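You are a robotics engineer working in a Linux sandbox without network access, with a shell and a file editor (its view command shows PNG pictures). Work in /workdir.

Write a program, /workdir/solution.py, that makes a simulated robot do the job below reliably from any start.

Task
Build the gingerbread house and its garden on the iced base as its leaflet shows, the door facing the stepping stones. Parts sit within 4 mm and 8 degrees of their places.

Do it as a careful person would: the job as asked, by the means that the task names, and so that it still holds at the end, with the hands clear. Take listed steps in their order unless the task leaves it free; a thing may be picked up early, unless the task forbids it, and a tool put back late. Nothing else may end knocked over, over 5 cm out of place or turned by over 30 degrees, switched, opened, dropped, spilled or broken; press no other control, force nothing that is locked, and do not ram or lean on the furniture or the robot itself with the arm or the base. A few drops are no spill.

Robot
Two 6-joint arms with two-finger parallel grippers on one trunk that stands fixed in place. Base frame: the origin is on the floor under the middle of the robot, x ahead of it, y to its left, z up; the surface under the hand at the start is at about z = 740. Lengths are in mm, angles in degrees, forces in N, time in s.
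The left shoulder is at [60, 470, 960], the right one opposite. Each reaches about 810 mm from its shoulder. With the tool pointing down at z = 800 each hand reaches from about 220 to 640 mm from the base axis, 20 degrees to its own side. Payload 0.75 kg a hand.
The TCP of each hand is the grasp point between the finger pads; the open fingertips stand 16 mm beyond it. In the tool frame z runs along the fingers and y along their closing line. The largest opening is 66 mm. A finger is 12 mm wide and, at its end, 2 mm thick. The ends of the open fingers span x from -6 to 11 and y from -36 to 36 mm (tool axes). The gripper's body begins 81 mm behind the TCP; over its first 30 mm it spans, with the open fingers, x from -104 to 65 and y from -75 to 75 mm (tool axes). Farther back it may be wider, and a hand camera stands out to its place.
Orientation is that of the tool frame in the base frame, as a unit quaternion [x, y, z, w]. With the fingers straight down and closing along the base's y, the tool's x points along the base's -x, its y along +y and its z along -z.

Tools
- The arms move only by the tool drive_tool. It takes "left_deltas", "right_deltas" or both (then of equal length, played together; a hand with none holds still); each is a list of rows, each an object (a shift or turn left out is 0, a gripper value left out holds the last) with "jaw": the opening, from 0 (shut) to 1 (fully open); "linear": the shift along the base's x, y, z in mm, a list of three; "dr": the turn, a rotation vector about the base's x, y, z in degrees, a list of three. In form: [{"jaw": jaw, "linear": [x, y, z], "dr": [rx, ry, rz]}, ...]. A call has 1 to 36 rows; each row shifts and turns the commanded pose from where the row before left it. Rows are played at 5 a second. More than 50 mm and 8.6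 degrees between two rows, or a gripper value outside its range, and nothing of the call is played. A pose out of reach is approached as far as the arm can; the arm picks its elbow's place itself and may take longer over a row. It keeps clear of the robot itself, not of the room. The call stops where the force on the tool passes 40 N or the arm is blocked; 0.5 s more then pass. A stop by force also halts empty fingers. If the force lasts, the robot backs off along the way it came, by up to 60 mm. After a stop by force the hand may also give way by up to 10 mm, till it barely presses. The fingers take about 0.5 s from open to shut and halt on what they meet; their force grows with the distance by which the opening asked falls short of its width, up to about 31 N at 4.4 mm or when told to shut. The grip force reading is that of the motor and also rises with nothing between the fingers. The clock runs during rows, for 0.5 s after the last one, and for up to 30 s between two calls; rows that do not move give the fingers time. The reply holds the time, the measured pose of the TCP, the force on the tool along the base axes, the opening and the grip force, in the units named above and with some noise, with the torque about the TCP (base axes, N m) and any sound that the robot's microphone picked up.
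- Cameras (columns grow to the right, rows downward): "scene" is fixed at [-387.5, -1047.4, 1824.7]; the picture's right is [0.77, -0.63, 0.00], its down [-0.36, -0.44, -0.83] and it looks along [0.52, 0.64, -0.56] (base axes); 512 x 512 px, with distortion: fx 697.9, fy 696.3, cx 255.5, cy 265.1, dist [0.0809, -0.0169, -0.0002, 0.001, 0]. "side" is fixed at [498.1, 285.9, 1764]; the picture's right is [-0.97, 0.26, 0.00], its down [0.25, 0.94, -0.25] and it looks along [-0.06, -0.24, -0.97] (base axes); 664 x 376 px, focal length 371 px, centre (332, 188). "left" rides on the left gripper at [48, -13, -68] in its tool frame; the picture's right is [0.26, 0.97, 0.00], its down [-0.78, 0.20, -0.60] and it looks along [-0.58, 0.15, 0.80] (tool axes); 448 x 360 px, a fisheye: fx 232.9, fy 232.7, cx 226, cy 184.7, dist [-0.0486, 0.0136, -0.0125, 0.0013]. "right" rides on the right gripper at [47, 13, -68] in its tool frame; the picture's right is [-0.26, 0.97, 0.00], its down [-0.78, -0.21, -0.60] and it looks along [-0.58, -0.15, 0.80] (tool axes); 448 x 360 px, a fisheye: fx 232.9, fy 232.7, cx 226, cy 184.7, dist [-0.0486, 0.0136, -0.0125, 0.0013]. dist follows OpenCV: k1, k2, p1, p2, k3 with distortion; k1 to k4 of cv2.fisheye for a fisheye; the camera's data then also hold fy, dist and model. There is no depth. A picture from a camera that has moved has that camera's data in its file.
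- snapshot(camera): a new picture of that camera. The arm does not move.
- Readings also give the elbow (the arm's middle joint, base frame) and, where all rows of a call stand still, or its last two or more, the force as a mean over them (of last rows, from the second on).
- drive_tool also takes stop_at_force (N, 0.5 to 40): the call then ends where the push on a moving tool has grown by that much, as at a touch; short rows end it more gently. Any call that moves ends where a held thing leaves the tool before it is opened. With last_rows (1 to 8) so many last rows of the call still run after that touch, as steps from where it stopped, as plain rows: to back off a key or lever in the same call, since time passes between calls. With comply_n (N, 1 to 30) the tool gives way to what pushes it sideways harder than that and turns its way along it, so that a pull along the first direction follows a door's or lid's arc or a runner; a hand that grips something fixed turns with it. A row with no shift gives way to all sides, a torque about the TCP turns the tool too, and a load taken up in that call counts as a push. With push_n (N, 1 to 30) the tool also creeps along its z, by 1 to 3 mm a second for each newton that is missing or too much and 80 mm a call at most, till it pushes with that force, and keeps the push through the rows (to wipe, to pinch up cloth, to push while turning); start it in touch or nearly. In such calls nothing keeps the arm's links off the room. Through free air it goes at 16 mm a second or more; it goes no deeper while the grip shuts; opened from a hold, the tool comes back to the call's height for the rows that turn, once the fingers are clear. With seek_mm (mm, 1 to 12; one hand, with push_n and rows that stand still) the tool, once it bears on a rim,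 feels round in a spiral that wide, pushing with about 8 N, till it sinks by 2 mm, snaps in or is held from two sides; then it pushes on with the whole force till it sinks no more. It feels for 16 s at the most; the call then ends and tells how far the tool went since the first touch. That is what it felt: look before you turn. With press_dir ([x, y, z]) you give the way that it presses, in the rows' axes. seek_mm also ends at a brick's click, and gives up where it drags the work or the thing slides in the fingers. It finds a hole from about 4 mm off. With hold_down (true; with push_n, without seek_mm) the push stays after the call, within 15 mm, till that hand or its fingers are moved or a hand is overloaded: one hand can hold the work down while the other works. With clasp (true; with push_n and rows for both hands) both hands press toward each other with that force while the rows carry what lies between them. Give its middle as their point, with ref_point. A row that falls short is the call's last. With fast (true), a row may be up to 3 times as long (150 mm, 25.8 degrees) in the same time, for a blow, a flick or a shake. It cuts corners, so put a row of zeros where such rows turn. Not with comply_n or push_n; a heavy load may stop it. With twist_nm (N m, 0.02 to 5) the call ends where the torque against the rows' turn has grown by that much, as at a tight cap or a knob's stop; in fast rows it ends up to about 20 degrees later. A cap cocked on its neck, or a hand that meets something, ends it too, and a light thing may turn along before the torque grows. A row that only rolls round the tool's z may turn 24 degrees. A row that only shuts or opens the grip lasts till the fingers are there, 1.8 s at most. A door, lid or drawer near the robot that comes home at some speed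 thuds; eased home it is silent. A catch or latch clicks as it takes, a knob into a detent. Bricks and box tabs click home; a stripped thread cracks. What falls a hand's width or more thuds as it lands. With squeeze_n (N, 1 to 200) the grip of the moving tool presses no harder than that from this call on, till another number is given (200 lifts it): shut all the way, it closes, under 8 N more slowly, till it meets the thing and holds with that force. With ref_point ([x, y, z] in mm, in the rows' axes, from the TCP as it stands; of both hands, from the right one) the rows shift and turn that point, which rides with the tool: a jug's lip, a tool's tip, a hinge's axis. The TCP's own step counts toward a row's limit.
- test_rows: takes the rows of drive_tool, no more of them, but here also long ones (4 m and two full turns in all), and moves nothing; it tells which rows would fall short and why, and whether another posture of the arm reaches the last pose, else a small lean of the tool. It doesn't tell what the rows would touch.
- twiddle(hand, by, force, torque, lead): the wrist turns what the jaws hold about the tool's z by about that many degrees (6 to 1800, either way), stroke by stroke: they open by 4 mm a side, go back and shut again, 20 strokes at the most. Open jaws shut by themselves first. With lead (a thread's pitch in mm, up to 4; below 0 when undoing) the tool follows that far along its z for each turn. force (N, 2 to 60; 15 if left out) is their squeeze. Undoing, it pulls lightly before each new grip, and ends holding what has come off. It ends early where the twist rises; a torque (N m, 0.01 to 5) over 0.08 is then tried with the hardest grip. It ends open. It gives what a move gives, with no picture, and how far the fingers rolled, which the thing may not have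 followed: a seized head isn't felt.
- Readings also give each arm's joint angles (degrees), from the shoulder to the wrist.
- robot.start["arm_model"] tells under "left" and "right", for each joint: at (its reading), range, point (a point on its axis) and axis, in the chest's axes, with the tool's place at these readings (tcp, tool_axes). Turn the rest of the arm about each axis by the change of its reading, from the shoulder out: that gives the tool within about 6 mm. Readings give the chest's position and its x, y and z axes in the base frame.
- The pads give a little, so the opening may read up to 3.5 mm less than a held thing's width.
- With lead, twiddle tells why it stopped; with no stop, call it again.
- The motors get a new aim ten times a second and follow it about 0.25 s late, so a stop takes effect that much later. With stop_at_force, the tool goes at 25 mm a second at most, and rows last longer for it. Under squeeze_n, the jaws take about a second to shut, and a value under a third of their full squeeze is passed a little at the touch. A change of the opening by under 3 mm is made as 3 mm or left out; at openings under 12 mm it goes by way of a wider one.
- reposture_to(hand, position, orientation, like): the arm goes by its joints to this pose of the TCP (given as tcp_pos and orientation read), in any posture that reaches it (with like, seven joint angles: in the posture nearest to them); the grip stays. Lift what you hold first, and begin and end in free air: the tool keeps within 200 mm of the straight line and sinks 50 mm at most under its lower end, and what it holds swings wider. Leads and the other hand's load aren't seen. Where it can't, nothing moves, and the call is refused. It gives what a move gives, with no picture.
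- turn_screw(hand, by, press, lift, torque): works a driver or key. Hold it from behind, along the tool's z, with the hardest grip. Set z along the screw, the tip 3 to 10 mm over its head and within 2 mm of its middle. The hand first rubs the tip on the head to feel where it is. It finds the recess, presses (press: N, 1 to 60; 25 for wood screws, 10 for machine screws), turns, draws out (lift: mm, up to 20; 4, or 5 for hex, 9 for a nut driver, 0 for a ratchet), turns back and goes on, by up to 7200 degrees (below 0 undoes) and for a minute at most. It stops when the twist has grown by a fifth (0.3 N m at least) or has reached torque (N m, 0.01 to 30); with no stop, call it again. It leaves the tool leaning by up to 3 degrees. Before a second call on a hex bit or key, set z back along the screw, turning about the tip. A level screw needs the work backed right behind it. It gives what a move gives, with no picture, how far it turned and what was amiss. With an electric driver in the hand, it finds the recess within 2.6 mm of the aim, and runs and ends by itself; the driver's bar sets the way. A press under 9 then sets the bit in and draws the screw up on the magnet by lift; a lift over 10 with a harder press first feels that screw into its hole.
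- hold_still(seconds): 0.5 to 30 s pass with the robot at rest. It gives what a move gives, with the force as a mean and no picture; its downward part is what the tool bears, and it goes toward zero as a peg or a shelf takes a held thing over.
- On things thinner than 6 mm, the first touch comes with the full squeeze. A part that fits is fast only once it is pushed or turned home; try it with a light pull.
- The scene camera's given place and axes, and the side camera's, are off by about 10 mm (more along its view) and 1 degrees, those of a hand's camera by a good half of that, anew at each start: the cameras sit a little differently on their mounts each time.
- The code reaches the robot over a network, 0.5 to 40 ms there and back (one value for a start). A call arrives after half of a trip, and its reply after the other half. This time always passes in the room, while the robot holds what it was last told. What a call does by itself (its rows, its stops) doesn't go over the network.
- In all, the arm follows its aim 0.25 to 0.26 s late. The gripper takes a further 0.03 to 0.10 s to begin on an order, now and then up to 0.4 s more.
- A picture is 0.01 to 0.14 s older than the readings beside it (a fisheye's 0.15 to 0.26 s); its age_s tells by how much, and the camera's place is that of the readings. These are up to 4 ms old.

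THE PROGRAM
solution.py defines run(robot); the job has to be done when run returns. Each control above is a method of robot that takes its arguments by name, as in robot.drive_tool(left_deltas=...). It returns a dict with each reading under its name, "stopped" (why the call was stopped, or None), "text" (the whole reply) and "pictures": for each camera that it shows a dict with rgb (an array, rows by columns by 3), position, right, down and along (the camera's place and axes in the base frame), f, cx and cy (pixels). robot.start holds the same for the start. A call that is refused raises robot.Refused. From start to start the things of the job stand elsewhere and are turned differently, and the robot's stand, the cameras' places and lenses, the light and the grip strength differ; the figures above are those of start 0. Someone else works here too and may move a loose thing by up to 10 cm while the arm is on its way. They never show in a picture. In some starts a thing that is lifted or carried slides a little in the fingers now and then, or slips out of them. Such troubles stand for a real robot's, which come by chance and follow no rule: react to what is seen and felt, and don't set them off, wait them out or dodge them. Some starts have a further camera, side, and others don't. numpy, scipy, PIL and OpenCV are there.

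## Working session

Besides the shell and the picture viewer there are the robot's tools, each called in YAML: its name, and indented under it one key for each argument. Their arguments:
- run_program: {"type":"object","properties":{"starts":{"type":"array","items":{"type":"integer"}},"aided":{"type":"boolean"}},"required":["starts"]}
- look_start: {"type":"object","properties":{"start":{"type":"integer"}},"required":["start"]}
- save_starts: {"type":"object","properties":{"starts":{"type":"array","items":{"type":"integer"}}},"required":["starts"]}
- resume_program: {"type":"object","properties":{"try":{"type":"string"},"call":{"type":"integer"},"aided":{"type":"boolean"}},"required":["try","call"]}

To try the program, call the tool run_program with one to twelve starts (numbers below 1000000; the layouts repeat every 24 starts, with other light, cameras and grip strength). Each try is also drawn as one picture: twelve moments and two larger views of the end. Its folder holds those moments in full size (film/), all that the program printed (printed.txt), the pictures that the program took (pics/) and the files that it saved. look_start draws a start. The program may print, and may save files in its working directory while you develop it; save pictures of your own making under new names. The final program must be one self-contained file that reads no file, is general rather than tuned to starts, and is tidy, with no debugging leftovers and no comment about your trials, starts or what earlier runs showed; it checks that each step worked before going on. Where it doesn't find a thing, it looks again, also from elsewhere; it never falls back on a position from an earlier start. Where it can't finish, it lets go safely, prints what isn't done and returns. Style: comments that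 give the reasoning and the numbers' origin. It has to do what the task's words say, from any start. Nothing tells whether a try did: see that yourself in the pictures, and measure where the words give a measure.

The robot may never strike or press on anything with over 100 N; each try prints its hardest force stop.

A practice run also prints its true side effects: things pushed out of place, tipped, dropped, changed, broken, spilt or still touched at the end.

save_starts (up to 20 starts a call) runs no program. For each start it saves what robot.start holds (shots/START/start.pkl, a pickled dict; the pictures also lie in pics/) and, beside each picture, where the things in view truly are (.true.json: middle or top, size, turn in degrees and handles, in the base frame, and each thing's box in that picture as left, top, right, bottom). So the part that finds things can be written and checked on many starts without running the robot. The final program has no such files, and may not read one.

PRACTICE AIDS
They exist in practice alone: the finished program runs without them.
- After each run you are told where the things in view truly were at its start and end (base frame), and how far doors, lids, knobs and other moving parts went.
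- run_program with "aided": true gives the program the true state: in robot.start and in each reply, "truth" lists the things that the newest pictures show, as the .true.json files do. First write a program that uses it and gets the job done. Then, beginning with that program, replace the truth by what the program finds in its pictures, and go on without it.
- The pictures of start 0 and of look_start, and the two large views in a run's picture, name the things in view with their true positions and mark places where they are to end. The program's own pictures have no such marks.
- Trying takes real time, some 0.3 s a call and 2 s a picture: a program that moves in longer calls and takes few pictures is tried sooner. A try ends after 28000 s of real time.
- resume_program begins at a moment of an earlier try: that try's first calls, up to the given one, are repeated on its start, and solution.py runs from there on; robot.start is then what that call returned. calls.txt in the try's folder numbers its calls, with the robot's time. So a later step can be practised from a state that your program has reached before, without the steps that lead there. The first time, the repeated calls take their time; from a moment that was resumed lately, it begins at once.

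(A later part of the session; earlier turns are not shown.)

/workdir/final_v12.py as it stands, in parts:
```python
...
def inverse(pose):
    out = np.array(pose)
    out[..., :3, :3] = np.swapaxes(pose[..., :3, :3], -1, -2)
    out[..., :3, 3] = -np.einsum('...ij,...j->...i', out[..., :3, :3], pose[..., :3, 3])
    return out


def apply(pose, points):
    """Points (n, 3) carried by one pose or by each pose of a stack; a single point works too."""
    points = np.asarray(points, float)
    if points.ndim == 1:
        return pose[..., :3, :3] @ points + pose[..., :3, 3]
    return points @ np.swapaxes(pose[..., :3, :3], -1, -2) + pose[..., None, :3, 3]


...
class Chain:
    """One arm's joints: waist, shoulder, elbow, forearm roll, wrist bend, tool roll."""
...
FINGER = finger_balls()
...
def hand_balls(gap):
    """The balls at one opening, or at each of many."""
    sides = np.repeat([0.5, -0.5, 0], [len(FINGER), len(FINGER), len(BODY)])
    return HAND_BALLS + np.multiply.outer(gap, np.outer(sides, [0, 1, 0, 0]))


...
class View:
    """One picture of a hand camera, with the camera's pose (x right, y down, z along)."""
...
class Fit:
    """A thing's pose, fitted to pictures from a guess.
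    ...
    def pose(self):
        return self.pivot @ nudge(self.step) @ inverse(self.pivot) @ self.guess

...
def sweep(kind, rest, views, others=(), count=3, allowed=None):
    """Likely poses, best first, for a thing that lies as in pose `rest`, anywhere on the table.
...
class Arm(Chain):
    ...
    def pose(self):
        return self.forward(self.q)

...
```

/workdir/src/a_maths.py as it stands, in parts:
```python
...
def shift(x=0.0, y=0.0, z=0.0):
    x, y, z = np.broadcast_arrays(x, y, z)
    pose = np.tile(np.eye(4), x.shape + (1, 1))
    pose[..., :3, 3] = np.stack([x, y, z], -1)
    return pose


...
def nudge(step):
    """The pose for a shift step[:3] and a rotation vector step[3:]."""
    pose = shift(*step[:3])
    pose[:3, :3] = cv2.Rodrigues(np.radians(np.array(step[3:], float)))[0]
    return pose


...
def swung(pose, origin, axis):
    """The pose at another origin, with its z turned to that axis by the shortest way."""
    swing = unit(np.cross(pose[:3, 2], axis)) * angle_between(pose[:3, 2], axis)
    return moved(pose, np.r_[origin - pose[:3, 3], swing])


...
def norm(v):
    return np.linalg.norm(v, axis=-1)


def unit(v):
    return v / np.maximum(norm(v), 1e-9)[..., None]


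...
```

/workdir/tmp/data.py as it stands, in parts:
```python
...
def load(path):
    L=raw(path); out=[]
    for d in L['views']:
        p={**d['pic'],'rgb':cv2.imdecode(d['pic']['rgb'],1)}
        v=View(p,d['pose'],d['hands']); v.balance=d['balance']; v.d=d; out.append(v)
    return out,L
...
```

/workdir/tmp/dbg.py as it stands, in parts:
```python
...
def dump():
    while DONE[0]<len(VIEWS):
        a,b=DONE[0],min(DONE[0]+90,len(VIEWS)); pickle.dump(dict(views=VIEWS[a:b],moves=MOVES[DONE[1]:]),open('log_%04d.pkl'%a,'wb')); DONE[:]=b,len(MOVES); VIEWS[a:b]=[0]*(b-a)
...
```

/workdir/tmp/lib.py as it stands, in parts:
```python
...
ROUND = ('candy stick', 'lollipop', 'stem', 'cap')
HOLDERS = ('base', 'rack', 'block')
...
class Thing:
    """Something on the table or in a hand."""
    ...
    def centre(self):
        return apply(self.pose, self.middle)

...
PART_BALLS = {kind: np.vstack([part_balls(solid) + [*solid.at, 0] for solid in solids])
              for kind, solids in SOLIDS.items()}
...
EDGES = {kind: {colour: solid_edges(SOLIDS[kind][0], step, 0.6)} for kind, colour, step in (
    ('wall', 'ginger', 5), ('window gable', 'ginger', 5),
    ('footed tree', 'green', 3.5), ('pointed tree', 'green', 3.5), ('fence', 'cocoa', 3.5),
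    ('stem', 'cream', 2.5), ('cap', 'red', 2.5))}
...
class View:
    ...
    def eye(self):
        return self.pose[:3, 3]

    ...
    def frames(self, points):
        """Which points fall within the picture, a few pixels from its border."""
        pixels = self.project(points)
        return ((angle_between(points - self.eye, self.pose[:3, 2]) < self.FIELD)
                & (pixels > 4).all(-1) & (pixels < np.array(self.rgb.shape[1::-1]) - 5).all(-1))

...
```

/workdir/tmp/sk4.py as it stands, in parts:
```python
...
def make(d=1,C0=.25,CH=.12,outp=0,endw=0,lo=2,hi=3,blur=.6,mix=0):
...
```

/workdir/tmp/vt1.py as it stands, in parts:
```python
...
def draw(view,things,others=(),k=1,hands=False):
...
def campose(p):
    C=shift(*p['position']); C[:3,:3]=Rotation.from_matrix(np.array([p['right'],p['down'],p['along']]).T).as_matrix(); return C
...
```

```bash
cd /workdir; cat > tmp/g1.py <<'E'
import cv2,numpy as np
F=cv2.imread('/workdir/runs/044_start196/film.png')[600:1000,711:1209]
F=cv2.resize(F,(448,360),interpolation=cv2.INTER_AREA)
G=cv2.imread('/workdir/runs/044_start196/pics/000_right.png')
g=lambda i:np.float32(cv2.GaussianBlur(i[...,0],(0,0),1.5))
w=np.eye(3,dtype=np.float32)
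try: _,w=cv2.findTransformECC(np.minimum(g(F)*2.2,255),g(G),w,cv2.MOTION_HOMOGRAPHY)
except Exception as e: print(e)
G2=cv2.warpPerspective(G,w,(448,360),flags=cv2.INTER_LINEAR|cv2.WARP_INVERSE_MAP)
a,b=cv2.GaussianBlur(F,(0,0),2),cv2.GaussianBlur(G2,(0,0),2)
flat=(cv2.morphologyEx(a,cv2.MORPH_GRADIENT,np.ones((5,5))).max(2)<10)
for c in range(3):
    print('BGR'[c],[(v,int(np.median(b[...,c][flat&(abs(a[...,c].astype(int)-v)<3)]))) for v in range(15,200,10) if (flat&(abs(a[...,c].astype(int)-v)<3)).sum()>30])
cv2.imwrite('/workdir/tmp/a.png',cv2.resize(np.hstack([F,G]),None,fx=2,fy=2))
E
python3 tmp/g1.py; ls runs | grep -E '^04[0-3]' | tr '\n' ' '; du -sh runs; df -h . | tail -1
```

```text
B [(15, 60), (25, 77), (35, 68), (45, 168), (55, 163), (65, 203), (75, 209), (85, 234), (95, 159), (105, 191), (115, 244), (125, 241), (135, 210), (145, 213), (175, 254), (185, 254), (195, 254)]
G [(15, 57), (25, 76), (35, 104), (45, 147), (55, 253), (65, 125), (75, 253), (85, 139), (95, 254), (105, 254), (115, 236), (125, 254), (135, 254), (145, 246), (155, 254), (165, 251), (175, 253), (185, 253), (195, 240)]
R [(15, 54), (25, 73), (35, 95), (45, 121), (55, 254), (65, 254), (75, 148), (85, 145), (95, 254), (105, 218), (115, 201), (125, 254), (135, 254), (145, 254), (155, 254), (165, 254), (175, 254), (185, 254), (195, 254)]
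040_start168 041_start168 042_start174 042_start175 042_start176 042_start177 042_start178 042_start179 042_start180 042_start192 042_start193 043_start181 043_start182 043_start183 043_start184 043_start185 043_start186 043_start187 043_start188 043_start189 13G	runs
/dev/vda        252G   15G   68G  18% /
```

View /workdir/tmp/a.png

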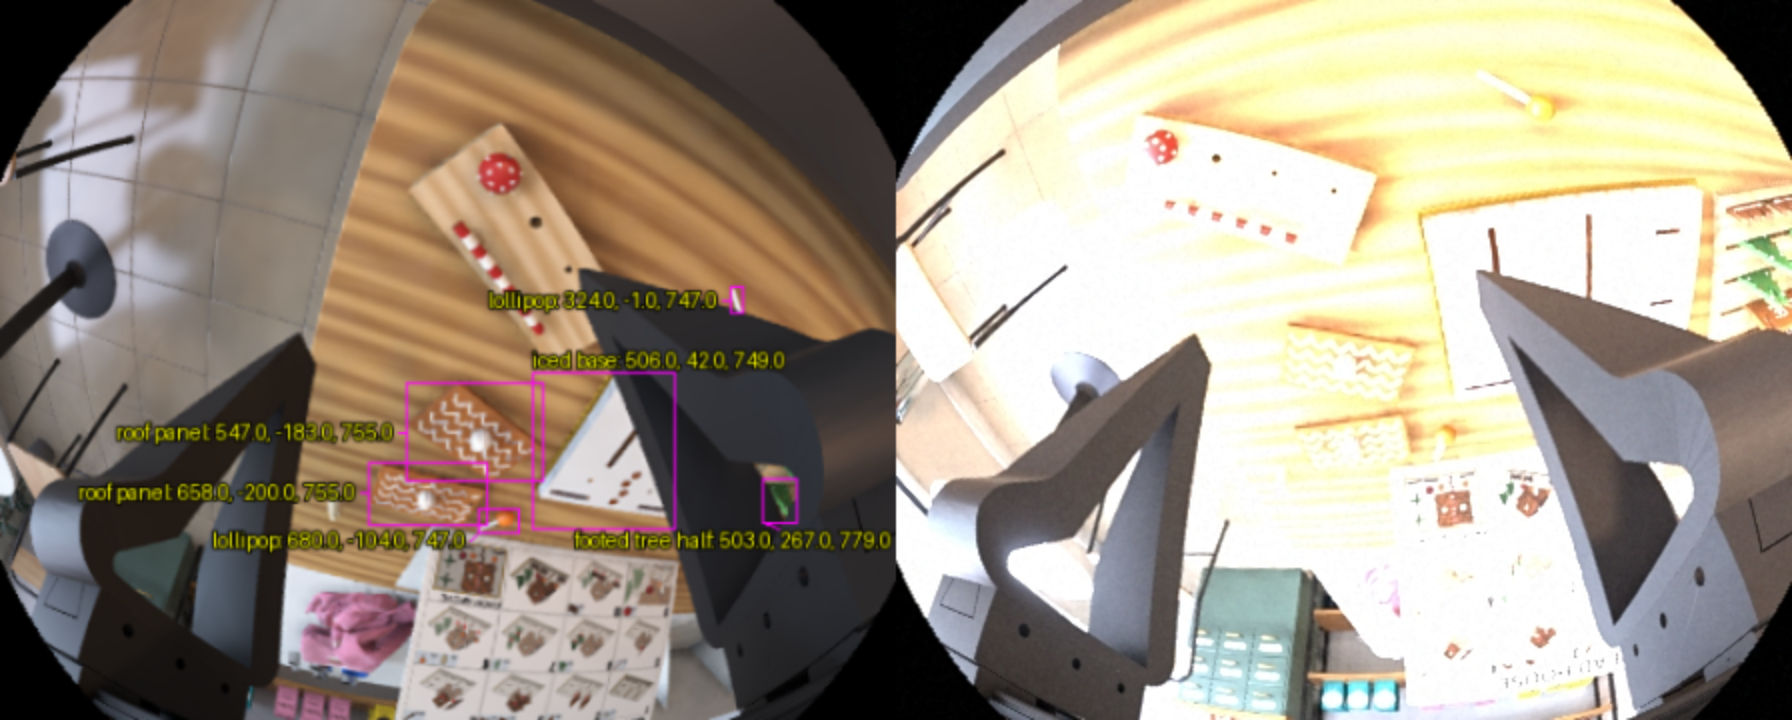

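```bash
cd /workdir; cat tmp/vt1.py | head -30; cat tmp/e16.py | head -60; cat tmp/s1.py; cat tmp/ed.py; cat build.py; sed -n 1,75p src/f_arm.py
```

```text
from lib_extra import *
import time, json
from plot import grid as tile
def draw(view,things,others=(),k=1,hands=False):
    im=cv2.resize(np.uint8(view.rgb[...,::-1]),None,fx=k,fy=k,interpolation=cv2.INTER_CUBIC)
    if hands:
        for b in view.hands:
            p=view.project(b[None,:3])[0]; r=233*np.arcsin(min(1,b[3]/norm(b[:3]-view.eye))); cv2.circle(im,tuple(np.int32((p+.5)*k)),int(r*k),(255,120,0),1)
    for t in things:
        for c in EDGES[t.kind]:
            tr=Trace(view,c,EDGES[t.kind][c],t,t.pose,[o for o in others if o is not t])
            if not len(tr.pixels): continue
            off,sure=tr.offsets(1.5)
            for p,o,s in zip(tr.pixels,off,sure): cv2.circle(im,tuple(np.int32(((p+.5)*k-.5)*8)),4*k,(0,255,0) if s>.3 and abs(o)<1 else (255,0,255),-1,cv2.LINE_AA,3)
    return im
def campose(p):
    C=shift(*p['position']); C[:3,:3]=Rotation.from_matrix(np.array([p['right'],p['down'],p['along']]).T).as_matrix(); return C
if __name__=='__main__':
    log=pickle.load(open('../runs/005_start9/log.pkl','rb')); ims=[]
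    for l in log[::6]:
        n=l['hand']; ch=Chain(n); T=ch.forward(readq(ch,n,l['read'])); B=hand_balls(l['read'][n+'_finger_gap'])[:2*len(FINGER)]
        v=View(l['pic'],campose(l['pic']),np.c_[apply(T,B[:,:3]),B[:,3]])
        t0=time.time(); P=sweep('base',flat(0,0,0),[v],count=1); t1=time.time()
        f=Fit('base',P[0],[v],[8,8,12,4,4,2]); t2=time.time()
        print(n,P[0][:2,3],round(yaw_of(P[0])),f.step,f.count,round(f.match,2),f.doubt,round(t1-t0,2),round(t2-t1,2))
        ims.append(draw(v,[Thing('base',f.pose)],hands=len(ims)%4==0))
    tile(ims,4)
def trace(cls,name,show=lambda s,a,r:''):
    @wrap_method(cls,name)
    def _(f,s,*a,**k):
        try: r=f(s,*a,**k)
        except Trouble as e:
            if not hasattr(e,'told'): e.told=1; say(name,'TROUBLE',e,[(x.name,x.lineno) for x in traceback.extract_tb(e.__traceback__) if x.name not in('_','<lambda>')])
            raise
        t=show(s,a,r)
        if t is not None: say(name,t)
        return r
def tinfo(t): return '%s %s'%(t.kind,t.centre.round())
trace(Handler,'pick',lambda s,a,r:'%s %s %s tilt %.0f gap %.1f slack %.0f'%(r,tinfo(a[0]),a[1].name,angle_between(a[1].pose[:3,2],-Z),a[1].gap,a[1].slack(a[1].pose)))
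trace(Handler,'hand_over',lambda s,a,r:'%s'%s.other(a[0]).pose[:3,3].round()); trace(Handler,'put_down',lambda s,a,r:a[1][:3,3].round()); trace(Handler,'drag',lambda s,a,r:'%s %s'%(tinfo(a[0]),a[1]))
trace(Builder,'find_holder',lambda s,a,r:'%s %.0f'%(tinfo(a[0]),yaw_of(a[0].pose)))
LASTFIT=[]
@wrap_method(Fit,'__init__')
def _(f,s,*a,**k): f(s,*a,**k); LASTFIT.append(s); del LASTFIT[:-12]
def finfo(f): return 'm%.2f n%d %s'%(f.match,f.count,f.step.round(1))
STK=[]
_fs=find_stick
def find_stick(views,pose,*a):
    r=_fs(views,pose,*a); STK[:]=['sc %s turn %.0f'%(r[1],angle_between(r[0][:3,2],pose[:3,2]))]; return r
@wrap_method(Handler,'gauge')
def _(f,s,arm,views):
    LASTFIT.clear(); STK.clear(); r=f(s,arm,views); b=max(LASTFIT,key=lambda x:x.match-.03*LASTFIT.index(x)); at=''
    if LOW:
        Q=inverse(s.base.pose@LOW[0])@arm.load.pose
        at='AT %s'%difference(np.eye(4),Q).round(1) if not STK else 'TIP %s lean %.0f'%((apply(Q,-BALL*Z)+BALL*Z).round(1),angle_between(Q[:3,2],Z))
    say('  gauge v%d'%len(views),'' if r else 'UNSEEN','try%d'%LASTFIT.index(b),finfo(b),*STK,at); return r
trace(Handler,'sight_base',lambda s,a,r:None if min(f.match for f in LASTFIT[-1-len(a[0]):])>.7 and max(norm(f.step[:3]) for f in LASTFIT[-1-len(a[0]):])<2 else ' | '.join('m%.2f n%d %s'%(f.match,f.count,f.step[:3].round(1)) for f in LASTFIT[-1-len(a[0]):]))
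trace(Builder,'inspect',lambda s,a,r:tinfo(a[0])+finfo(LASTFIT[-1]))
trace(Builder,'verify',lambda s,a,r:('SEATED ' if a[0].seat is not None else 'UNSEATED ')+tinfo(a[0])+finfo(LASTFIT[-1]))
trace(Builder,'review',lambda s,a,r:'done')
def after(b): pass
trace(Builder,'follow',lambda s,a,r:tinfo(a[0])+finfo(LASTFIT[-1]))
trace(Builder,'take_stock',lambda s,a,r:'missing %s'%s.missing)
trace(Builder,'prepare',lambda s,a,r:'missing %s %s'%(s.missing,[tinfo(t) for t in s.things if t.kind not in PLATES]))
trace(Builder,'step',lambda s,a,r:None)
@wrap_method(Handler,'close_on')
def _(f,s,arm,thing,grasp,width):
    say('  pregrasp',finfo(LASTFIT[-1]))
    try: f(s,arm,thing,grasp,width)
    finally: say('  closed %.1f/%.0f force %.1f'%(arm.gap,width,NOW['last'][arm.name+'_grip_force']),difference(np.eye(4),inverse(thing.pose@grasp)@arm.pose).round(1))
LOW=[]
@wrap_method(Handler,'lower')
def _(f,s,arm,seat,*a):
    LOW.append(seat); say('lower',arm.load.kind,arm.name,'tilt %.0f slack %.0f'%(angle_between(arm.pose[:3,2],-Z),arm.slack(arm.pose))); B[:]=[s]
    try: return f(s,arm,seat,*a)
    finally: LOW.clear()
B=[]
@wrap_method(Arm,'glide')
def _(f,s,goal,*a,**k):
    f(s,goal,*a,**k)
    if LOW:
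        P=inverse(B[0].base.pose@LOW[0]); say('    aim',(P@goal@s.hold)[:3,3].round(1),'err',difference(P@goal@s.hold,P@s.load.pose).round(1))
@wrap_method(Surveyor,'confirm')
def _(f,s,fit):
    r=f(s,fit); say('confirm',fit.thing.kind,fit.thing.centre.round(),round(fit.match,2),bool(r),finfo(LASTFIT[-1]),len(LASTFIT[-1].views)); return r
SKIP=[]; LIMIT=[1e9]; MAXSET=[99]
@wrap_method(Planner,'todo')
def setup(robot):
    LIMIT[0]=4000; MAXSET[0]=6
def sub(p,a,b,n=1):
    p='/workdir/src/'+p; s=open(p).read(); assert a in s,(p,a); open(p,'w').write(s.replace(a,b) if n==0 else s.replace(a,b,n))
def between(p,a,b,new):
    "replace from the start of a up to the start of b (b=None: to the end)"
    p='/workdir/src/'+p; s=open(p).read(); i=s.index(a); j=len(s) if b is None else s.index(b,i+1); open(p,'w').write(s[:i]+new+s[j:])
import glob,sys
parts=sorted(glob.glob('/workdir/src/*.py'))
src=''.join(open(p).read() for p in parts)
open('/workdir/tmp/lib.py','w').write(src)
if len(sys.argv)>1:
    extra=''.join(open(f).read() for f in sys.argv[1:] if f!='final')
    open('/workdir/solution.py','w').write(src+extra)


# ---------------------------------------------------------------------------------------------
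# One arm
# ---------------------------------------------------------------------------------------------

# Plates need a firm hold, or they turn between the pads. Sweets crack under the full squeeze, and
# soft ones keep a dent from 7 N on, which a light squeeze passes a little at the touch.
SQUEEZE = {**dict.fromkeys(PLATES, 25.0),
           'roof': 7.0, 'candy stick': 7.0, 'lollipop': 6.0, 'stem': 4.0, 'cap': 4.0}
# The squeezes of two hands add up, and from about 55 N they crush a plate. A taker's first touch
# may come with the full squeeze whatever limit is set, so the giver eases off to this before.
EASED = 6.0


class Arm(Chain):
    """Drives the true tool pose: the joint readings plus `zero`, which calibration finds."""
    # Measured against the readings: a joint sticks till its order leads it by so many degrees.
    STICK = np.array([0.15, 0.9, 0.35, 0.15, 0.19, 0.14])

    def __init__(self, robot, name):
        super().__init__(name)
        self.robot, self.name = robot, name
        self.zero, self.trim, self.stick = np.zeros(6), np.zeros(6), self.STICK
        self.load, self.hold = None, None   # the thing in the hand, and its pose in the tool frame
        self.grasp, self.width = None, 0.0   # the tool's pose on it as meant, and its width there
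        self.faults = 0   # how often the load has failed to go in with this hold
        self.claim = None   # postures that the other arm has to keep out of
        self.barred = []   # tool poses short of which it has been held up
        self.read(robot.start)
        picture = robot.start['pictures'][name]
        camera = shift(*picture['position'])
        camera[:3, :3] = Rotation.from_matrix(
            np.transpose([picture[axis] for axis in ('right', 'down', 'along')])).as_matrix()
        self.mount = self.given_mount = inverse(self.pose) @ camera
        self.home = shift(300, -300 * self.sign, 1000) @ aim(35 * self.sign)
        self.order = self.pose   # the pose that the robot is commanded to

    def read(self, reply):
        """The joint angles come rounded to 0.1 degrees; the tool's reading sharpens them."""
        q = np.delete(reply[f'{self.name}_joint angles'], 2)
        tool = shift(*reply[f'{self.name}_tcp_pos'])
        tool[:3, :3] = Rotation.from_quat(reply[f'{self.name}_orientation']).as_matrix()
        self.reading = q + np.linalg.lstsq(
            np.vstack([np.eye(6), self.jacobian(q)]),
            np.r_[np.zeros(6), difference(self.forward(q), tool)], rcond=None)[0]
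        self.gap, self.force = reply[f'{self.name}_finger_gap'], reply[f'{self.name}_grip_force']
        if self.load:
            self.load.pose = self.pose @ self.hold

    @property
    def q(self):
        return self.reading + self.zero

    @property
    def pose(self):
        return self.forward(self.q)

    def balls(self, q=None, gap=None, loaded=True):
        """The hand, the forearm and the load as balls in the room, for one or many postures."""
        frames = self.links(self.q if q is None else q)
        hand = hand_balls(self.gap if gap is None else gap)
        if self.load and loaded:
            hand = np.vstack([hand, carried(self.hold, PART_BALLS[self.load.kind])])
        return np.concatenate([carried(frames[-1], hand), carried(frames[2], FOREARM_BALLS)], -2)

    def reserved(self):
        """The balls where the arm is, and where it has said that it is about to go."""
        postures = self.q if self.claim is None else np.vstack([self.q, self.claim])
        return self.balls(postures).reshape(-1, 4)

    def holds(self, width):
        """Whether the fingers stand on something that wide. The pads give by some millimetres."""
        return 0.6 * width - 2 < self.gap < width + 2.5
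```

```bash
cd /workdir
cat > tmp/g2.py <<'E'
from data import *
def dimmed(rgb,gain,lift=0.45):
    red,green,blue=np.moveaxis(np.log(np.float32(rgb)+14),-1,0)
    r,g,b=np.moveaxis(np.clip((np.float32(rgb)-232)/18,0,1),-1,0)
    white=np.clip((np.float32(rgb[...,2])-205)/45,0,1)*g
    green=green+g*(1-white)*np.maximum(blue+.36-green,0)
    red=red+r*np.maximum(green+.8*(green-blue)-red,0)
    return np.clip(np.exp(np.dstack([red,green,blue])+lift*white[...,None])/gain-14,0,255)
def real(f):
    p=json.load(open(f[:-4]+'.json')); p['rgb']=cv2.imread(f)[...,::-1]; return p
if __name__=='__main__':
    ims=[]
    for n in '000 030 035 040 045 049 054 059'.split():
        p=real('/workdir/runs/044_start196/pics/%s_right.png'%n); p['rgb']=dimmed(p['rgb'],2.3)
        C=campose(p); a=Chain('right'); M=np.eye(4); M[:3,3]=[47,13,-68]; M[:3,:3]=Rotation.from_matrix(np.transpose([[-.26,.97,0],[-.78,-.21,-.6],[-.58,-.15,.8]])).as_matrix()
        B=hand_balls(66)[:2*len(FINGER)]; T=C@inverse(M)
        v=View(p,C,np.c_[apply(T,B[:,:3]),B[:,3]])
        fits=[Fit('base',P,[v],[8,8,12,4,4,2]) for P in sweep('base',flat(0,0,0),[v])]
        f=max(fits,key=lambda f:f.match*f.count); print(n,[(round(f.match,2),f.count) for f in fits],f.pose[:3,3].round(1))
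        ims.append(draw(v,[f.thing]))
    cv2.imwrite('a.png',np.vstack([np.hstack(ims[:4]),np.hstack(ims[4:])]))
E
cd tmp; python3 g2.py
```

```text
000 [(np.float64(0.39), 111), (np.float64(0.34), 272), (np.float64(0.2), 227)] [ 527.9 -126.1  742.6]
030 [(np.float64(0.85), 279), (np.float64(0.32), 278), (np.float64(0.32), 253)] [510.5  52.  745.7]
035 [(np.float64(0.8), 274), (np.float64(0.33), 286), (np.float64(0.25), 291)] [514.7  52.3 759.2]
040 [(np.float64(0.76), 304), (np.float64(0.32), 276), (np.float64(0.27), 257)] [507.9  52.1 749.7]
045 [(np.float64(0.76), 282), (np.float64(0.32), 312), (np.float64(0.25), 289)] [510.3  50.1 762.1]
049 [(np.float64(0.43), 205), (np.float64(0.27), 298), (np.float64(0.24), 276)] [508.1  52.4 737.8]
054 [(np.float64(0.82), 290), (np.float64(0.25), 293), (np.float64(0.3), 300)] [506.8  52.6 751. ]
059 [(np.float64(0.72), 309), (np.float64(0.28), 273), (np.float64(0.29), 267)] [508.5  51.  750. ]
```

View /workdir/tmp/a.png

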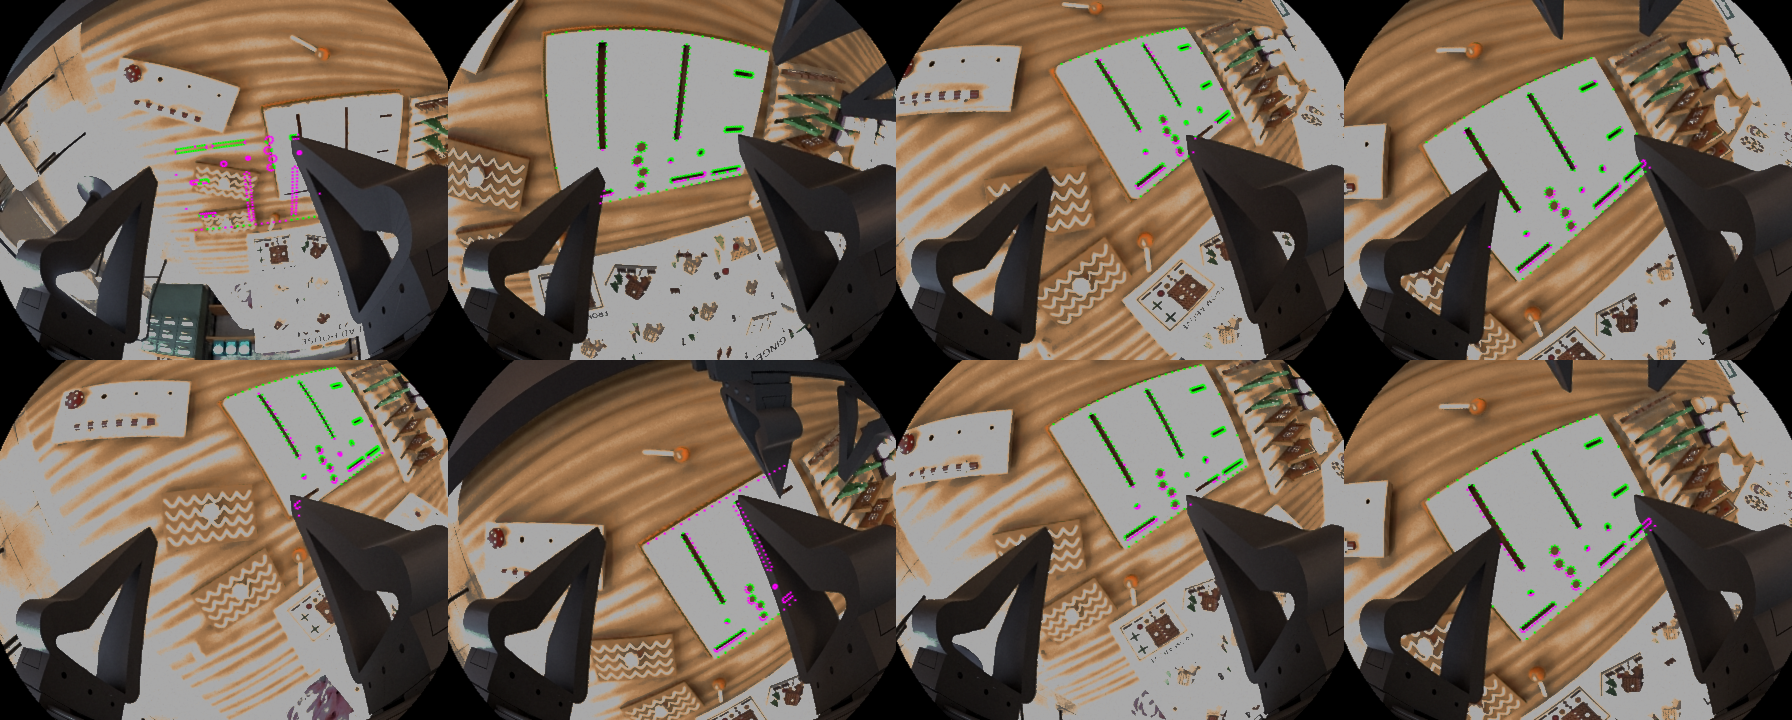

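```bash
cd /workdir/tmp; cat > g3.py <<'E'
"collect reference fits on normal pictures"
from data import *
import sys
class Quick(Fit):
    def search(self): pass
def refs(run):
    V,L=load(run); rng=np.random.default_rng(0); out=[]; seen={}
    med={a:np.median(np.concatenate([v.rgb[::8,::8,2][v.rgb[::8,::8].max(2)>8] for v in V[:14] if v.d['arm']==a])) for a in('left','right')}
    for i in rng.permutation(np.arange(10,len(V))):
        v=V[i]; T=[Thing(a,p) for a,p,_,_ in v.d['things']]
        for t,(_,_,seat,held) in zip(T,v.d['things']):
            st='held' if held else 'built' if seat is not None else 'loose'
            key=t.kind,st
            if t.kind=='leaflet' or seen.get(key,0)>=(12 if t.kind=='base' else 4) or norm(t.centre-v.eye)>260 or not v.frames(t.centre[None])[0]: continue
            O=[o for o in T if o is not t]
            f=Fit(t.kind,t.pose,[v],[1.5,1.5,1.5,2,2,2] if t.kind not in HOLDERS else [1,1,1,.3,.3,.3],O,shift(*t.centre))
            if f.match>.6 and f.count>25:
                seen[key]=seen.get(key,0)+1; out.append(dict(key=key,pose=f.pose,match=f.match,count=f.count,others=[(o.kind,o.pose) for o in O],pic=v.d['pic'],vpose=v.pose,hands=v.hands,med=med[v.d['arm']],run=run,i=i,arm=v.d['arm'],bal=v.balance))
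    print(run,med,len(out),flush=True); return out
if __name__=='__main__':
    pickle.dump(sum((refs('043_start%s'%s) for s in sys.argv[2:]),[]),open(sys.argv[1],'wb'))
E
(OMP_NUM_THREADS=1 timeout 500 python3 g3.py refA.pkl 181 183 185 & OMP_NUM_THREADS=1 timeout 500 python3 g3.py refB.pkl 182 186 188; wait); python3 -c "
import cv2,glob,numpy as np
for a,fs in (('left','010 016 021 025'),('right','030 035 040 045 049 054')):
    print(a,np.median(np.concatenate([(lambda i:i[...,0][i.max(2)>8])(cv2.imread('/workdir/runs/044_start196/pics/%s_%s.png'%(f,a))) for f in fs.split()])),(lambda i:np.percentile(i[...,0][i.max(2)>8],[10,25,40,50]))(cv2.imread('/workdir/runs/044_start196/pics/000_%s.png'%a)))
"
```

```text
043_start181 {'left': np.float32(83.0), 'right': np.float32(66.0)} 105
043_start182 {'left': np.float32(87.0), 'right': np.float32(73.0)} 105
043_start183 {'left': np.float32(89.0), 'right': np.float32(86.0)} 106
043_start186 {'left': np.float32(70.0), 'right': np.float32(81.0)} 104
043_start185 {'left': np.float32(82.0), 'right': np.float32(84.0)} 102
043_start188 {'left': np.float32(76.0), 'right': np.float32(71.0)} 105
left 70.0 [23. 43. 55. 62.]
right 187.0 [ 81. 152. 183. 203.]
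```

```bash
cd /workdir/tmp; cat > g4.py <<'E'
from data import *
import sys,collections,lib
R=pickle.load(open('refA.pkl','rb'))+pickle.load(open('refB.pkl','rb'))
def glared(r,to=195):
    rgb=np.float32(cv2.imdecode(r['pic']['rgb'],1)); k=(to+14)/(r['med']+14)
    return np.round(np.clip((rgb+14)*k-14,0,254))*(rgb.max(2,keepdims=True)>3),k
def one(r,make):
    v=make(r); kind=r['key'][0]; t=Thing(kind,r['pose'])
    sp=np.array([1.5,1.5,1.5,2,2,2] if kind not in HOLDERS else [1,1,1,.3,.3,.3])
    pv=shift(*t.centre); g=pv@nudge(np.random.default_rng(r['i']).normal(size=6)*sp*.4)@inverse(pv)@t.pose
    f=Fit(kind,g,[v],sp,[Thing(*o) for o in r['others']],pv)
    if kind in ROUND: f.thing.pose=swung(t.pose,f.pose[:3,3],f.pose[:3,2])
    P=PART_BALLS[kind][:,:3] if kind in PART_BALLS else EDGES[kind][next(iter(EDGES[kind]))][::5,:3]
    P=P[v.frames(apply(t.pose,P))] if v.frames(apply(t.pose,P)).any() else P
    a,b=apply(t.pose,P),apply(f.thing.pose,P); w=unit(a-v.eye); d=b-a; al=(d*w).sum(1)
    return f.match,norm(d-al[:,None]*w).mean(),al.mean()
def table(makes,sel=lambda r:True):
    S=collections.defaultdict(list)
    for r in R:
        if sel(r): S[r['key']].append([one(r,m) for m in makes])
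    for k in sorted(S):
        a=np.array(S[k]); print('%-19s%3d'%(' '.join(k),len(a)),' | '.join('m%.2f %.2f lat%.1f %.1f d%+.1f'%(np.median(a[:,j,0]),np.percentile(a[:,j,0],15),np.median(a[:,j,1]),np.percentile(a[:,j,1],85),np.median(a[:,j,2])) for j in range(len(makes))),flush=True)
def view(r,rgb):
    v=View({**r['pic'],'rgb':rgb},r['vpose'],r['hands']); return v
def normal(r):
    v=view(r,cv2.imdecode(r['pic']['rgb'],1)); v.balance=r['bal']; return v
def rawg(r): return view(r,glared(r)[0])
if __name__=='__main__':
    from g2 import dimmed
    def dim(r): g,k=glared(r); return view(r,dimmed(g,k))
    half=sys.argv[1]
    table([normal,rawg,dim],lambda r:(r['key'][0]<'m')==(half=='a'))
E
(OMP_NUM_THREADS=1 timeout 560 python3 g4.py a > oa.txt & OMP_NUM_THREADS=1 timeout 560 python3 g4.py b > ob.txt; wait); cat oa.txt ob.txt
```

```text
base built          72 m0.93 0.85 lat0.1 0.2 d-0.0 | m0.79 0.60 lat0.4 0.8 d-0.2 | m0.89 0.75 lat0.3 0.6 d-0.1
block built         24 m0.78 0.72 lat0.1 0.2 d-0.0 | m0.44 0.33 lat0.6 0.8 d+0.6 | m0.45 0.37 lat0.4 0.6 d+0.3
candy stick built   24 m0.79 0.68 lat0.1 0.3 d+0.3 | m0.67 0.49 lat0.7 2.4 d+1.0 | m0.67 0.46 lat0.6 2.2 d+0.4
candy stick held    24 m0.76 0.69 lat0.0 0.0 d+0.0 | m0.68 0.61 lat0.3 0.5 d+0.6 | m0.68 0.64 lat0.2 0.4 d+0.1
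cap built           24 m0.83 0.81 lat0.1 0.1 d-0.2 | m0.76 0.54 lat0.2 0.4 d+0.5 | m0.74 0.57 lat0.2 0.5 d+0.0
cap held             5 m0.76 0.72 lat0.1 0.2 d+0.4 | m0.75 0.58 lat0.2 0.6 d+0.5 | m0.76 0.61 lat0.3 0.5 d+0.4
door gable built    24 m0.68 0.61 lat0.2 0.4 d-0.2 | m0.70 0.41 lat0.2 0.9 d-0.1 | m0.63 0.59 lat0.3 0.7 d-0.3
door gable held     24 m0.76 0.68 lat0.1 0.5 d-0.0 | m0.58 0.35 lat0.5 1.6 d+0.8 | m0.68 0.51 lat0.4 1.1 d+0.4
fence built         24 m0.70 0.66 lat0.1 0.3 d+0.4 | m0.76 0.68 lat0.2 0.4 d+0.6 | m0.68 0.62 lat0.2 0.4 d+0.2
fence held          24 m0.74 0.64 lat0.1 0.2 d+0.0 | m0.76 0.67 lat0.3 0.4 d+0.1 | m0.69 0.59 lat0.2 0.4 d+0.1
footed tree built   24 m0.72 0.66 lat0.1 0.2 d-0.5 | m0.72 0.65 lat0.4 0.9 d+0.4 | m0.68 0.64 lat0.3 0.5 d+0.1
footed tree held    24 m0.78 0.62 lat0.1 0.2 d-0.2 | m0.69 0.61 lat0.5 0.9 d+0.7 | m0.74 0.61 lat0.3 0.7 d+0.5
lollipop built      24 m0.83 0.71 lat0.1 0.2 d-0.0 | m0.47 0.27 lat0.7 1.2 d+0.4 | m0.54 0.40 lat0.8 1.0 d-0.2
lollipop held       24 m0.71 0.62 lat0.1 0.1 d-0.0 | m0.58 0.25 lat0.3 0.8 d+0.1 | m0.55 0.33 lat0.4 0.7 d-0.1
pointed tree built  24 m0.72 0.62 lat0.2 0.5 d-0.4 | m0.70 0.62 lat0.6 1.3 d+0.1 | m0.68 0.59 lat0.5 1.2 d-0.1
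pointed tree held   24 m0.70 0.63 lat0.1 0.3 d-0.4 | m0.66 0.58 lat0.6 1.8 d+0.5 | m0.65 0.56 lat0.4 1.7 d+0.2
rack built          24 m0.88 0.77 lat0.1 0.2 d+0.0 | m0.49 0.20 lat0.7 3.7 d-0.1 | m0.56 0.33 lat0.3 0.7 d+0.0
roof built          24 m0.86 0.76 lat0.0 0.1 d-0.0 | m0.51 0.37 lat0.7 1.2 d-0.5 | m0.67 0.47 lat0.4 1.0 d-0.6
roof held           24 m0.70 0.61 lat0.1 0.1 d+0.1 | m0.66 0.49 lat0.3 0.5 d-0.1 | m0.61 0.54 lat0.2 0.5 d+0.1
stem built          24 m0.81 0.74 lat0.1 0.2 d-0.1 | m0.63 0.38 lat0.5 1.3 d-0.4 | m0.61 0.35 lat0.5 1.5 d-0.3
stem held           22 m0.80 0.69 lat0.0 0.1 d+0.0 | m0.74 0.46 lat0.3 1.0 d+0.0 | m0.71 0.51 lat0.3 0.7 d-0.3
wall built          24 m0.75 0.66 lat0.1 0.2 d+0.1 | m0.54 0.39 lat0.6 2.9 d+0.1 | m0.66 0.50 lat0.3 0.7 d+0.0
wall held           24 m0.72 0.64 lat0.0 0.3 d+0.0 | m0.60 0.42 lat0.5 1.3 d+0.3 | m0.63 0.52 lat0.3 0.8 d+0.2
window gable built  24 m0.73 0.61 lat0.1 0.3 d-0.1 | m0.57 0.33 lat0.9 2.0 d-0.1 | m0.58 0.43 lat0.5 1.2 d-0.1
window gable held   24 m0.76 0.65 lat0.0 0.2 d+0.1 | m0.57 0.32 lat0.6 1.3 d+0.3 | m0.66 0.52 lat0.4 0.6 d+0.4
```

```bash
cd /workdir/tmp; cat > g5.py <<'E'
from g4 import *
def dimmed(rgb,gain,lift=0.45,lo=205,er=0.0,kr=.8,kg=.36,inw=0,sq=1):
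    rgb=np.float32(rgb)
    red,green,blue=np.moveaxis(np.log(rgb+14),-1,0)
    r,g,b=np.moveaxis(np.clip((rgb-232)/18,0,1),-1,0)
    white=np.clip((rgb[...,2]-lo)/(250-lo),0,1)*g
    green=green+g*(1-white)*np.maximum(blue+kg-green,0)
    red=red+r*np.maximum(green+kr*(green-blue)-red,0)
    w=white**sq
    if inw: w=w*cv2.GaussianBlur(w,(0,0),inw)**2
    out=np.exp(np.dstack([red,green,blue])+lift*w[...,None])
    if er:
        low=cv2.erode(out,cv2.getStructuringElement(cv2.MORPH_CROSS,(3,3)))
        out=out+er*(low-out)*cv2.dilate(white,np.ones((3,3)))[...,None]
    return np.clip(out/gain-14,0,255)
def mk(to=195,**kw):
    def f(r): g,k=glared(r,to); return view(r,dimmed(g,k,**kw))
    return f
def score(name,make):
    a=np.array([one(r,make) for r in R]); ks=np.array([r['key'][0] for r in R])
    print('%-28s m%.3f low%.3f lat%.3f |'%(name,a[:,0].mean(),(a[:,0]<.5).mean(),np.minimum(a[:,1],1.5).mean()),' '.join('%s %.2f/%.2f'%(k[:4],a[ks==k,0].mean(),np.minimum(a[ks==k,1],1.5).mean()) for k in ('base','block','roof','lollipop','stem','wall','fence','cap','candy stick')),flush=True)
if __name__=='__main__':
    for s in sys.argv[1:]: score(s,eval('mk(%s)'%s))
E
(OMP_NUM_THREADS=1 timeout 560 python3 g5.py "" "er=.4" "er=.7" "inw=1" "inw=1,lift=.65" "lift=.25" > oa.txt & OMP_NUM_THREADS=1 timeout 560 python3 g5.py "lo=230" "lo=180" "kr=1.0" "kr=.6" "kg=.25" "kg=.45" > ob.txt; wait); cat oa.txt ob.txt
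```

```text
                             m0.658 low0.152 lat0.453 | base 0.85/0.34 bloc 0.45/0.48 roof 0.63/0.40 loll 0.54/0.57 stem 0.64/0.57 wall 0.62/0.49 fenc 0.69/0.26 cap 0.70/0.30 cand 0.66/0.50
er=.4                        m0.676 low0.124 lat0.407 | base 0.89/0.26 bloc 0.49/0.34 roof 0.68/0.30 loll 0.55/0.52 stem 0.65/0.53 wall 0.64/0.46 fenc 0.68/0.27 cap 0.72/0.38 cand 0.68/0.46
er=.7                        m0.669 low0.132 lat0.467 | base 0.86/0.33 bloc 0.51/0.32 roof 0.68/0.26 loll 0.57/0.57 stem 0.63/0.60 wall 0.63/0.58 fenc 0.67/0.34 cap 0.73/0.52 cand 0.70/0.51
inw=1                        m0.672 low0.126 lat0.391 | base 0.88/0.27 bloc 0.48/0.39 roof 0.69/0.26 loll 0.57/0.53 stem 0.62/0.50 wall 0.64/0.45 fenc 0.69/0.23 cap 0.71/0.23 cand 0.67/0.44
inw=1,lift=.65               m0.672 low0.134 lat0.383 | base 0.89/0.24 bloc 0.45/0.35 roof 0.71/0.21 loll 0.57/0.54 stem 0.62/0.54 wall 0.64/0.44 fenc 0.69/0.23 cap 0.70/0.33 cand 0.67/0.44
lift=.25                     m0.655 low0.150 lat0.464 | base 0.83/0.39 bloc 0.46/0.51 roof 0.63/0.42 loll 0.53/0.58 stem 0.64/0.51 wall 0.62/0.51 fenc 0.69/0.25 cap 0.70/0.25 cand 0.66/0.49
lo=230                       m0.657 low0.159 lat0.444 | base 0.86/0.33 bloc 0.45/0.47 roof 0.63/0.39 loll 0.54/0.58 stem 0.65/0.56 wall 0.62/0.49 fenc 0.68/0.24 cap 0.70/0.30 cand 0.66/0.50
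lo=180                       m0.657 low0.155 lat0.469 | base 0.85/0.34 bloc 0.45/0.50 roof 0.62/0.46 loll 0.54/0.57 stem 0.64/0.59 wall 0.62/0.53 fenc 0.68/0.29 cap 0.71/0.29 cand 0.65/0.50
kr=1.0                       m0.663 low0.139 lat0.449 | base 0.85/0.34 bloc 0.46/0.48 roof 0.64/0.37 loll 0.53/0.57 stem 0.65/0.53 wall 0.66/0.49 fenc 0.67/0.30 cap 0.71/0.30 cand 0.65/0.49
kr=.6                        m0.637 low0.204 lat0.488 | base 0.86/0.34 bloc 0.45/0.48 roof 0.61/0.44 loll 0.52/0.59 stem 0.64/0.62 wall 0.55/0.60 fenc 0.68/0.27 cap 0.70/0.30 cand 0.66/0.51
kg=.25                       m0.661 low0.148 lat0.452 | base 0.86/0.33 bloc 0.44/0.48 roof 0.65/0.39 loll 0.56/0.56 stem 0.64/0.62 wall 0.63/0.48 fenc 0.68/0.25 cap 0.70/0.30 cand 0.66/0.51
kg=.45                       m0.652 low0.159 lat0.462 | base 0.85/0.35 bloc 0.46/0.50 roof 0.61/0.40 loll 0.53/0.58 stem 0.65/0.53 wall 0.61/0.51 fenc 0.68/0.27 cap 0.71/0.30 cand 0.66/0.52
```

```bash
cd /workdir/tmp; md5sum ../solution.py ../final_v12.py; (OMP_NUM_THREADS=1 timeout 560 python3 g5.py "inw=1,lift=.55,kr=.9,kg=0" "inw=1,lift=.55,kr=.9,kg=.25" "inw=1,lift=.55,kr=1,kg=0,lo=232" "inw=1.5,lift=.55,kr=.9,kg=0" > oa.txt & OMP_NUM_THREADS=1 timeout 560 python3 g5.py "to=125,inw=1,lift=.55,kr=.9,kg=0" "to=155,inw=1,lift=.55,kr=.9,kg=0" "to=125,lift=0,kr=0,kg=0" "to=155,lift=0,kr=0,kg=0" "to=100,lift=0,kr=0,kg=0" "to=100,inw=1,lift=.55,kr=.9,kg=0" > ob.txt; wait); cat oa.txt ob.txt
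```

```text
3d58020c546c0072b40f99f9f98de83b  ../solution.py
3d58020c546c0072b40f99f9f98de83b  ../final_v12.py
inw=1,lift=.55,kr=.9,kg=0    m0.682 low0.121 lat0.381 | base 0.89/0.23 bloc 0.43/0.36 roof 0.73/0.22 loll 0.59/0.48 stem 0.62/0.60 wall 0.71/0.31 fenc 0.69/0.22 cap 0.69/0.28 cand 0.67/0.43
inw=1,lift=.55,kr=.9,kg=.25  m0.685 low0.115 lat0.368 | base 0.89/0.24 bloc 0.45/0.31 roof 0.73/0.21 loll 0.58/0.48 stem 0.62/0.58 wall 0.70/0.30 fenc 0.70/0.22 cap 0.70/0.29 cand 0.67/0.43
inw=1,lift=.55,kr=1,kg=0,lo=232 m0.684 low0.128 lat0.381 | base 0.90/0.22 bloc 0.43/0.41 roof 0.74/0.18 loll 0.57/0.51 stem 0.63/0.54 wall 0.71/0.35 fenc 0.69/0.22 cap 0.70/0.27 cand 0.66/0.43
inw=1.5,lift=.55,kr=.9,kg=0  m0.679 low0.126 lat0.380 | base 0.89/0.24 bloc 0.45/0.38 roof 0.72/0.24 loll 0.58/0.48 stem 0.62/0.55 wall 0.70/0.33 fenc 0.69/0.21 cap 0.70/0.23 cand 0.67/0.44
to=125,inw=1,lift=.55,kr=.9,kg=0 m0.758 low0.008 lat0.231 | base 0.90/0.20 bloc 0.73/0.16 roof 0.76/0.13 loll 0.74/0.20 stem 0.75/0.27 wall 0.71/0.25 fenc 0.70/0.16 cap 0.81/0.15 cand 0.75/0.22
to=155,inw=1,lift=.55,kr=.9,kg=0 m0.728 low0.041 lat0.293 | base 0.90/0.21 bloc 0.58/0.25 roof 0.75/0.17 loll 0.66/0.34 stem 0.69/0.42 wall 0.71/0.34 fenc 0.71/0.19 cap 0.75/0.18 cand 0.73/0.28
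to=125,lift=0,kr=0,kg=0      m0.756 low0.013 lat0.204 | base 0.91/0.17 bloc 0.69/0.19 roof 0.76/0.15 loll 0.70/0.23 stem 0.75/0.21 wall 0.72/0.22 fenc 0.71/0.14 cap 0.80/0.16 cand 0.75/0.21
to=155,lift=0,kr=0,kg=0      m0.699 low0.083 lat0.332 | base 0.86/0.30 bloc 0.57/0.39 roof 0.70/0.28 loll 0.59/0.37 stem 0.66/0.39 wall 0.66/0.39 fenc 0.71/0.16 cap 0.77/0.16 cand 0.70/0.38
to=100,lift=0,kr=0,kg=0      m0.773 low0.005 lat0.164 | base 0.91/0.13 bloc 0.77/0.13 roof 0.76/0.09 loll 0.79/0.15 stem 0.79/0.12 wall 0.72/0.18 fenc 0.71/0.14 cap 0.83/0.09 cand 0.76/0.13
to=100,inw=1,lift=.55,kr=.9,kg=0 m0.769 low0.005 lat0.172 | base 0.91/0.14 bloc 0.78/0.15 roof 0.75/0.09 loll 0.75/0.18 stem 0.79/0.13 wall 0.72/0.18 fenc 0.71/0.15 cap 0.82/0.09 cand 0.77/0.16
```

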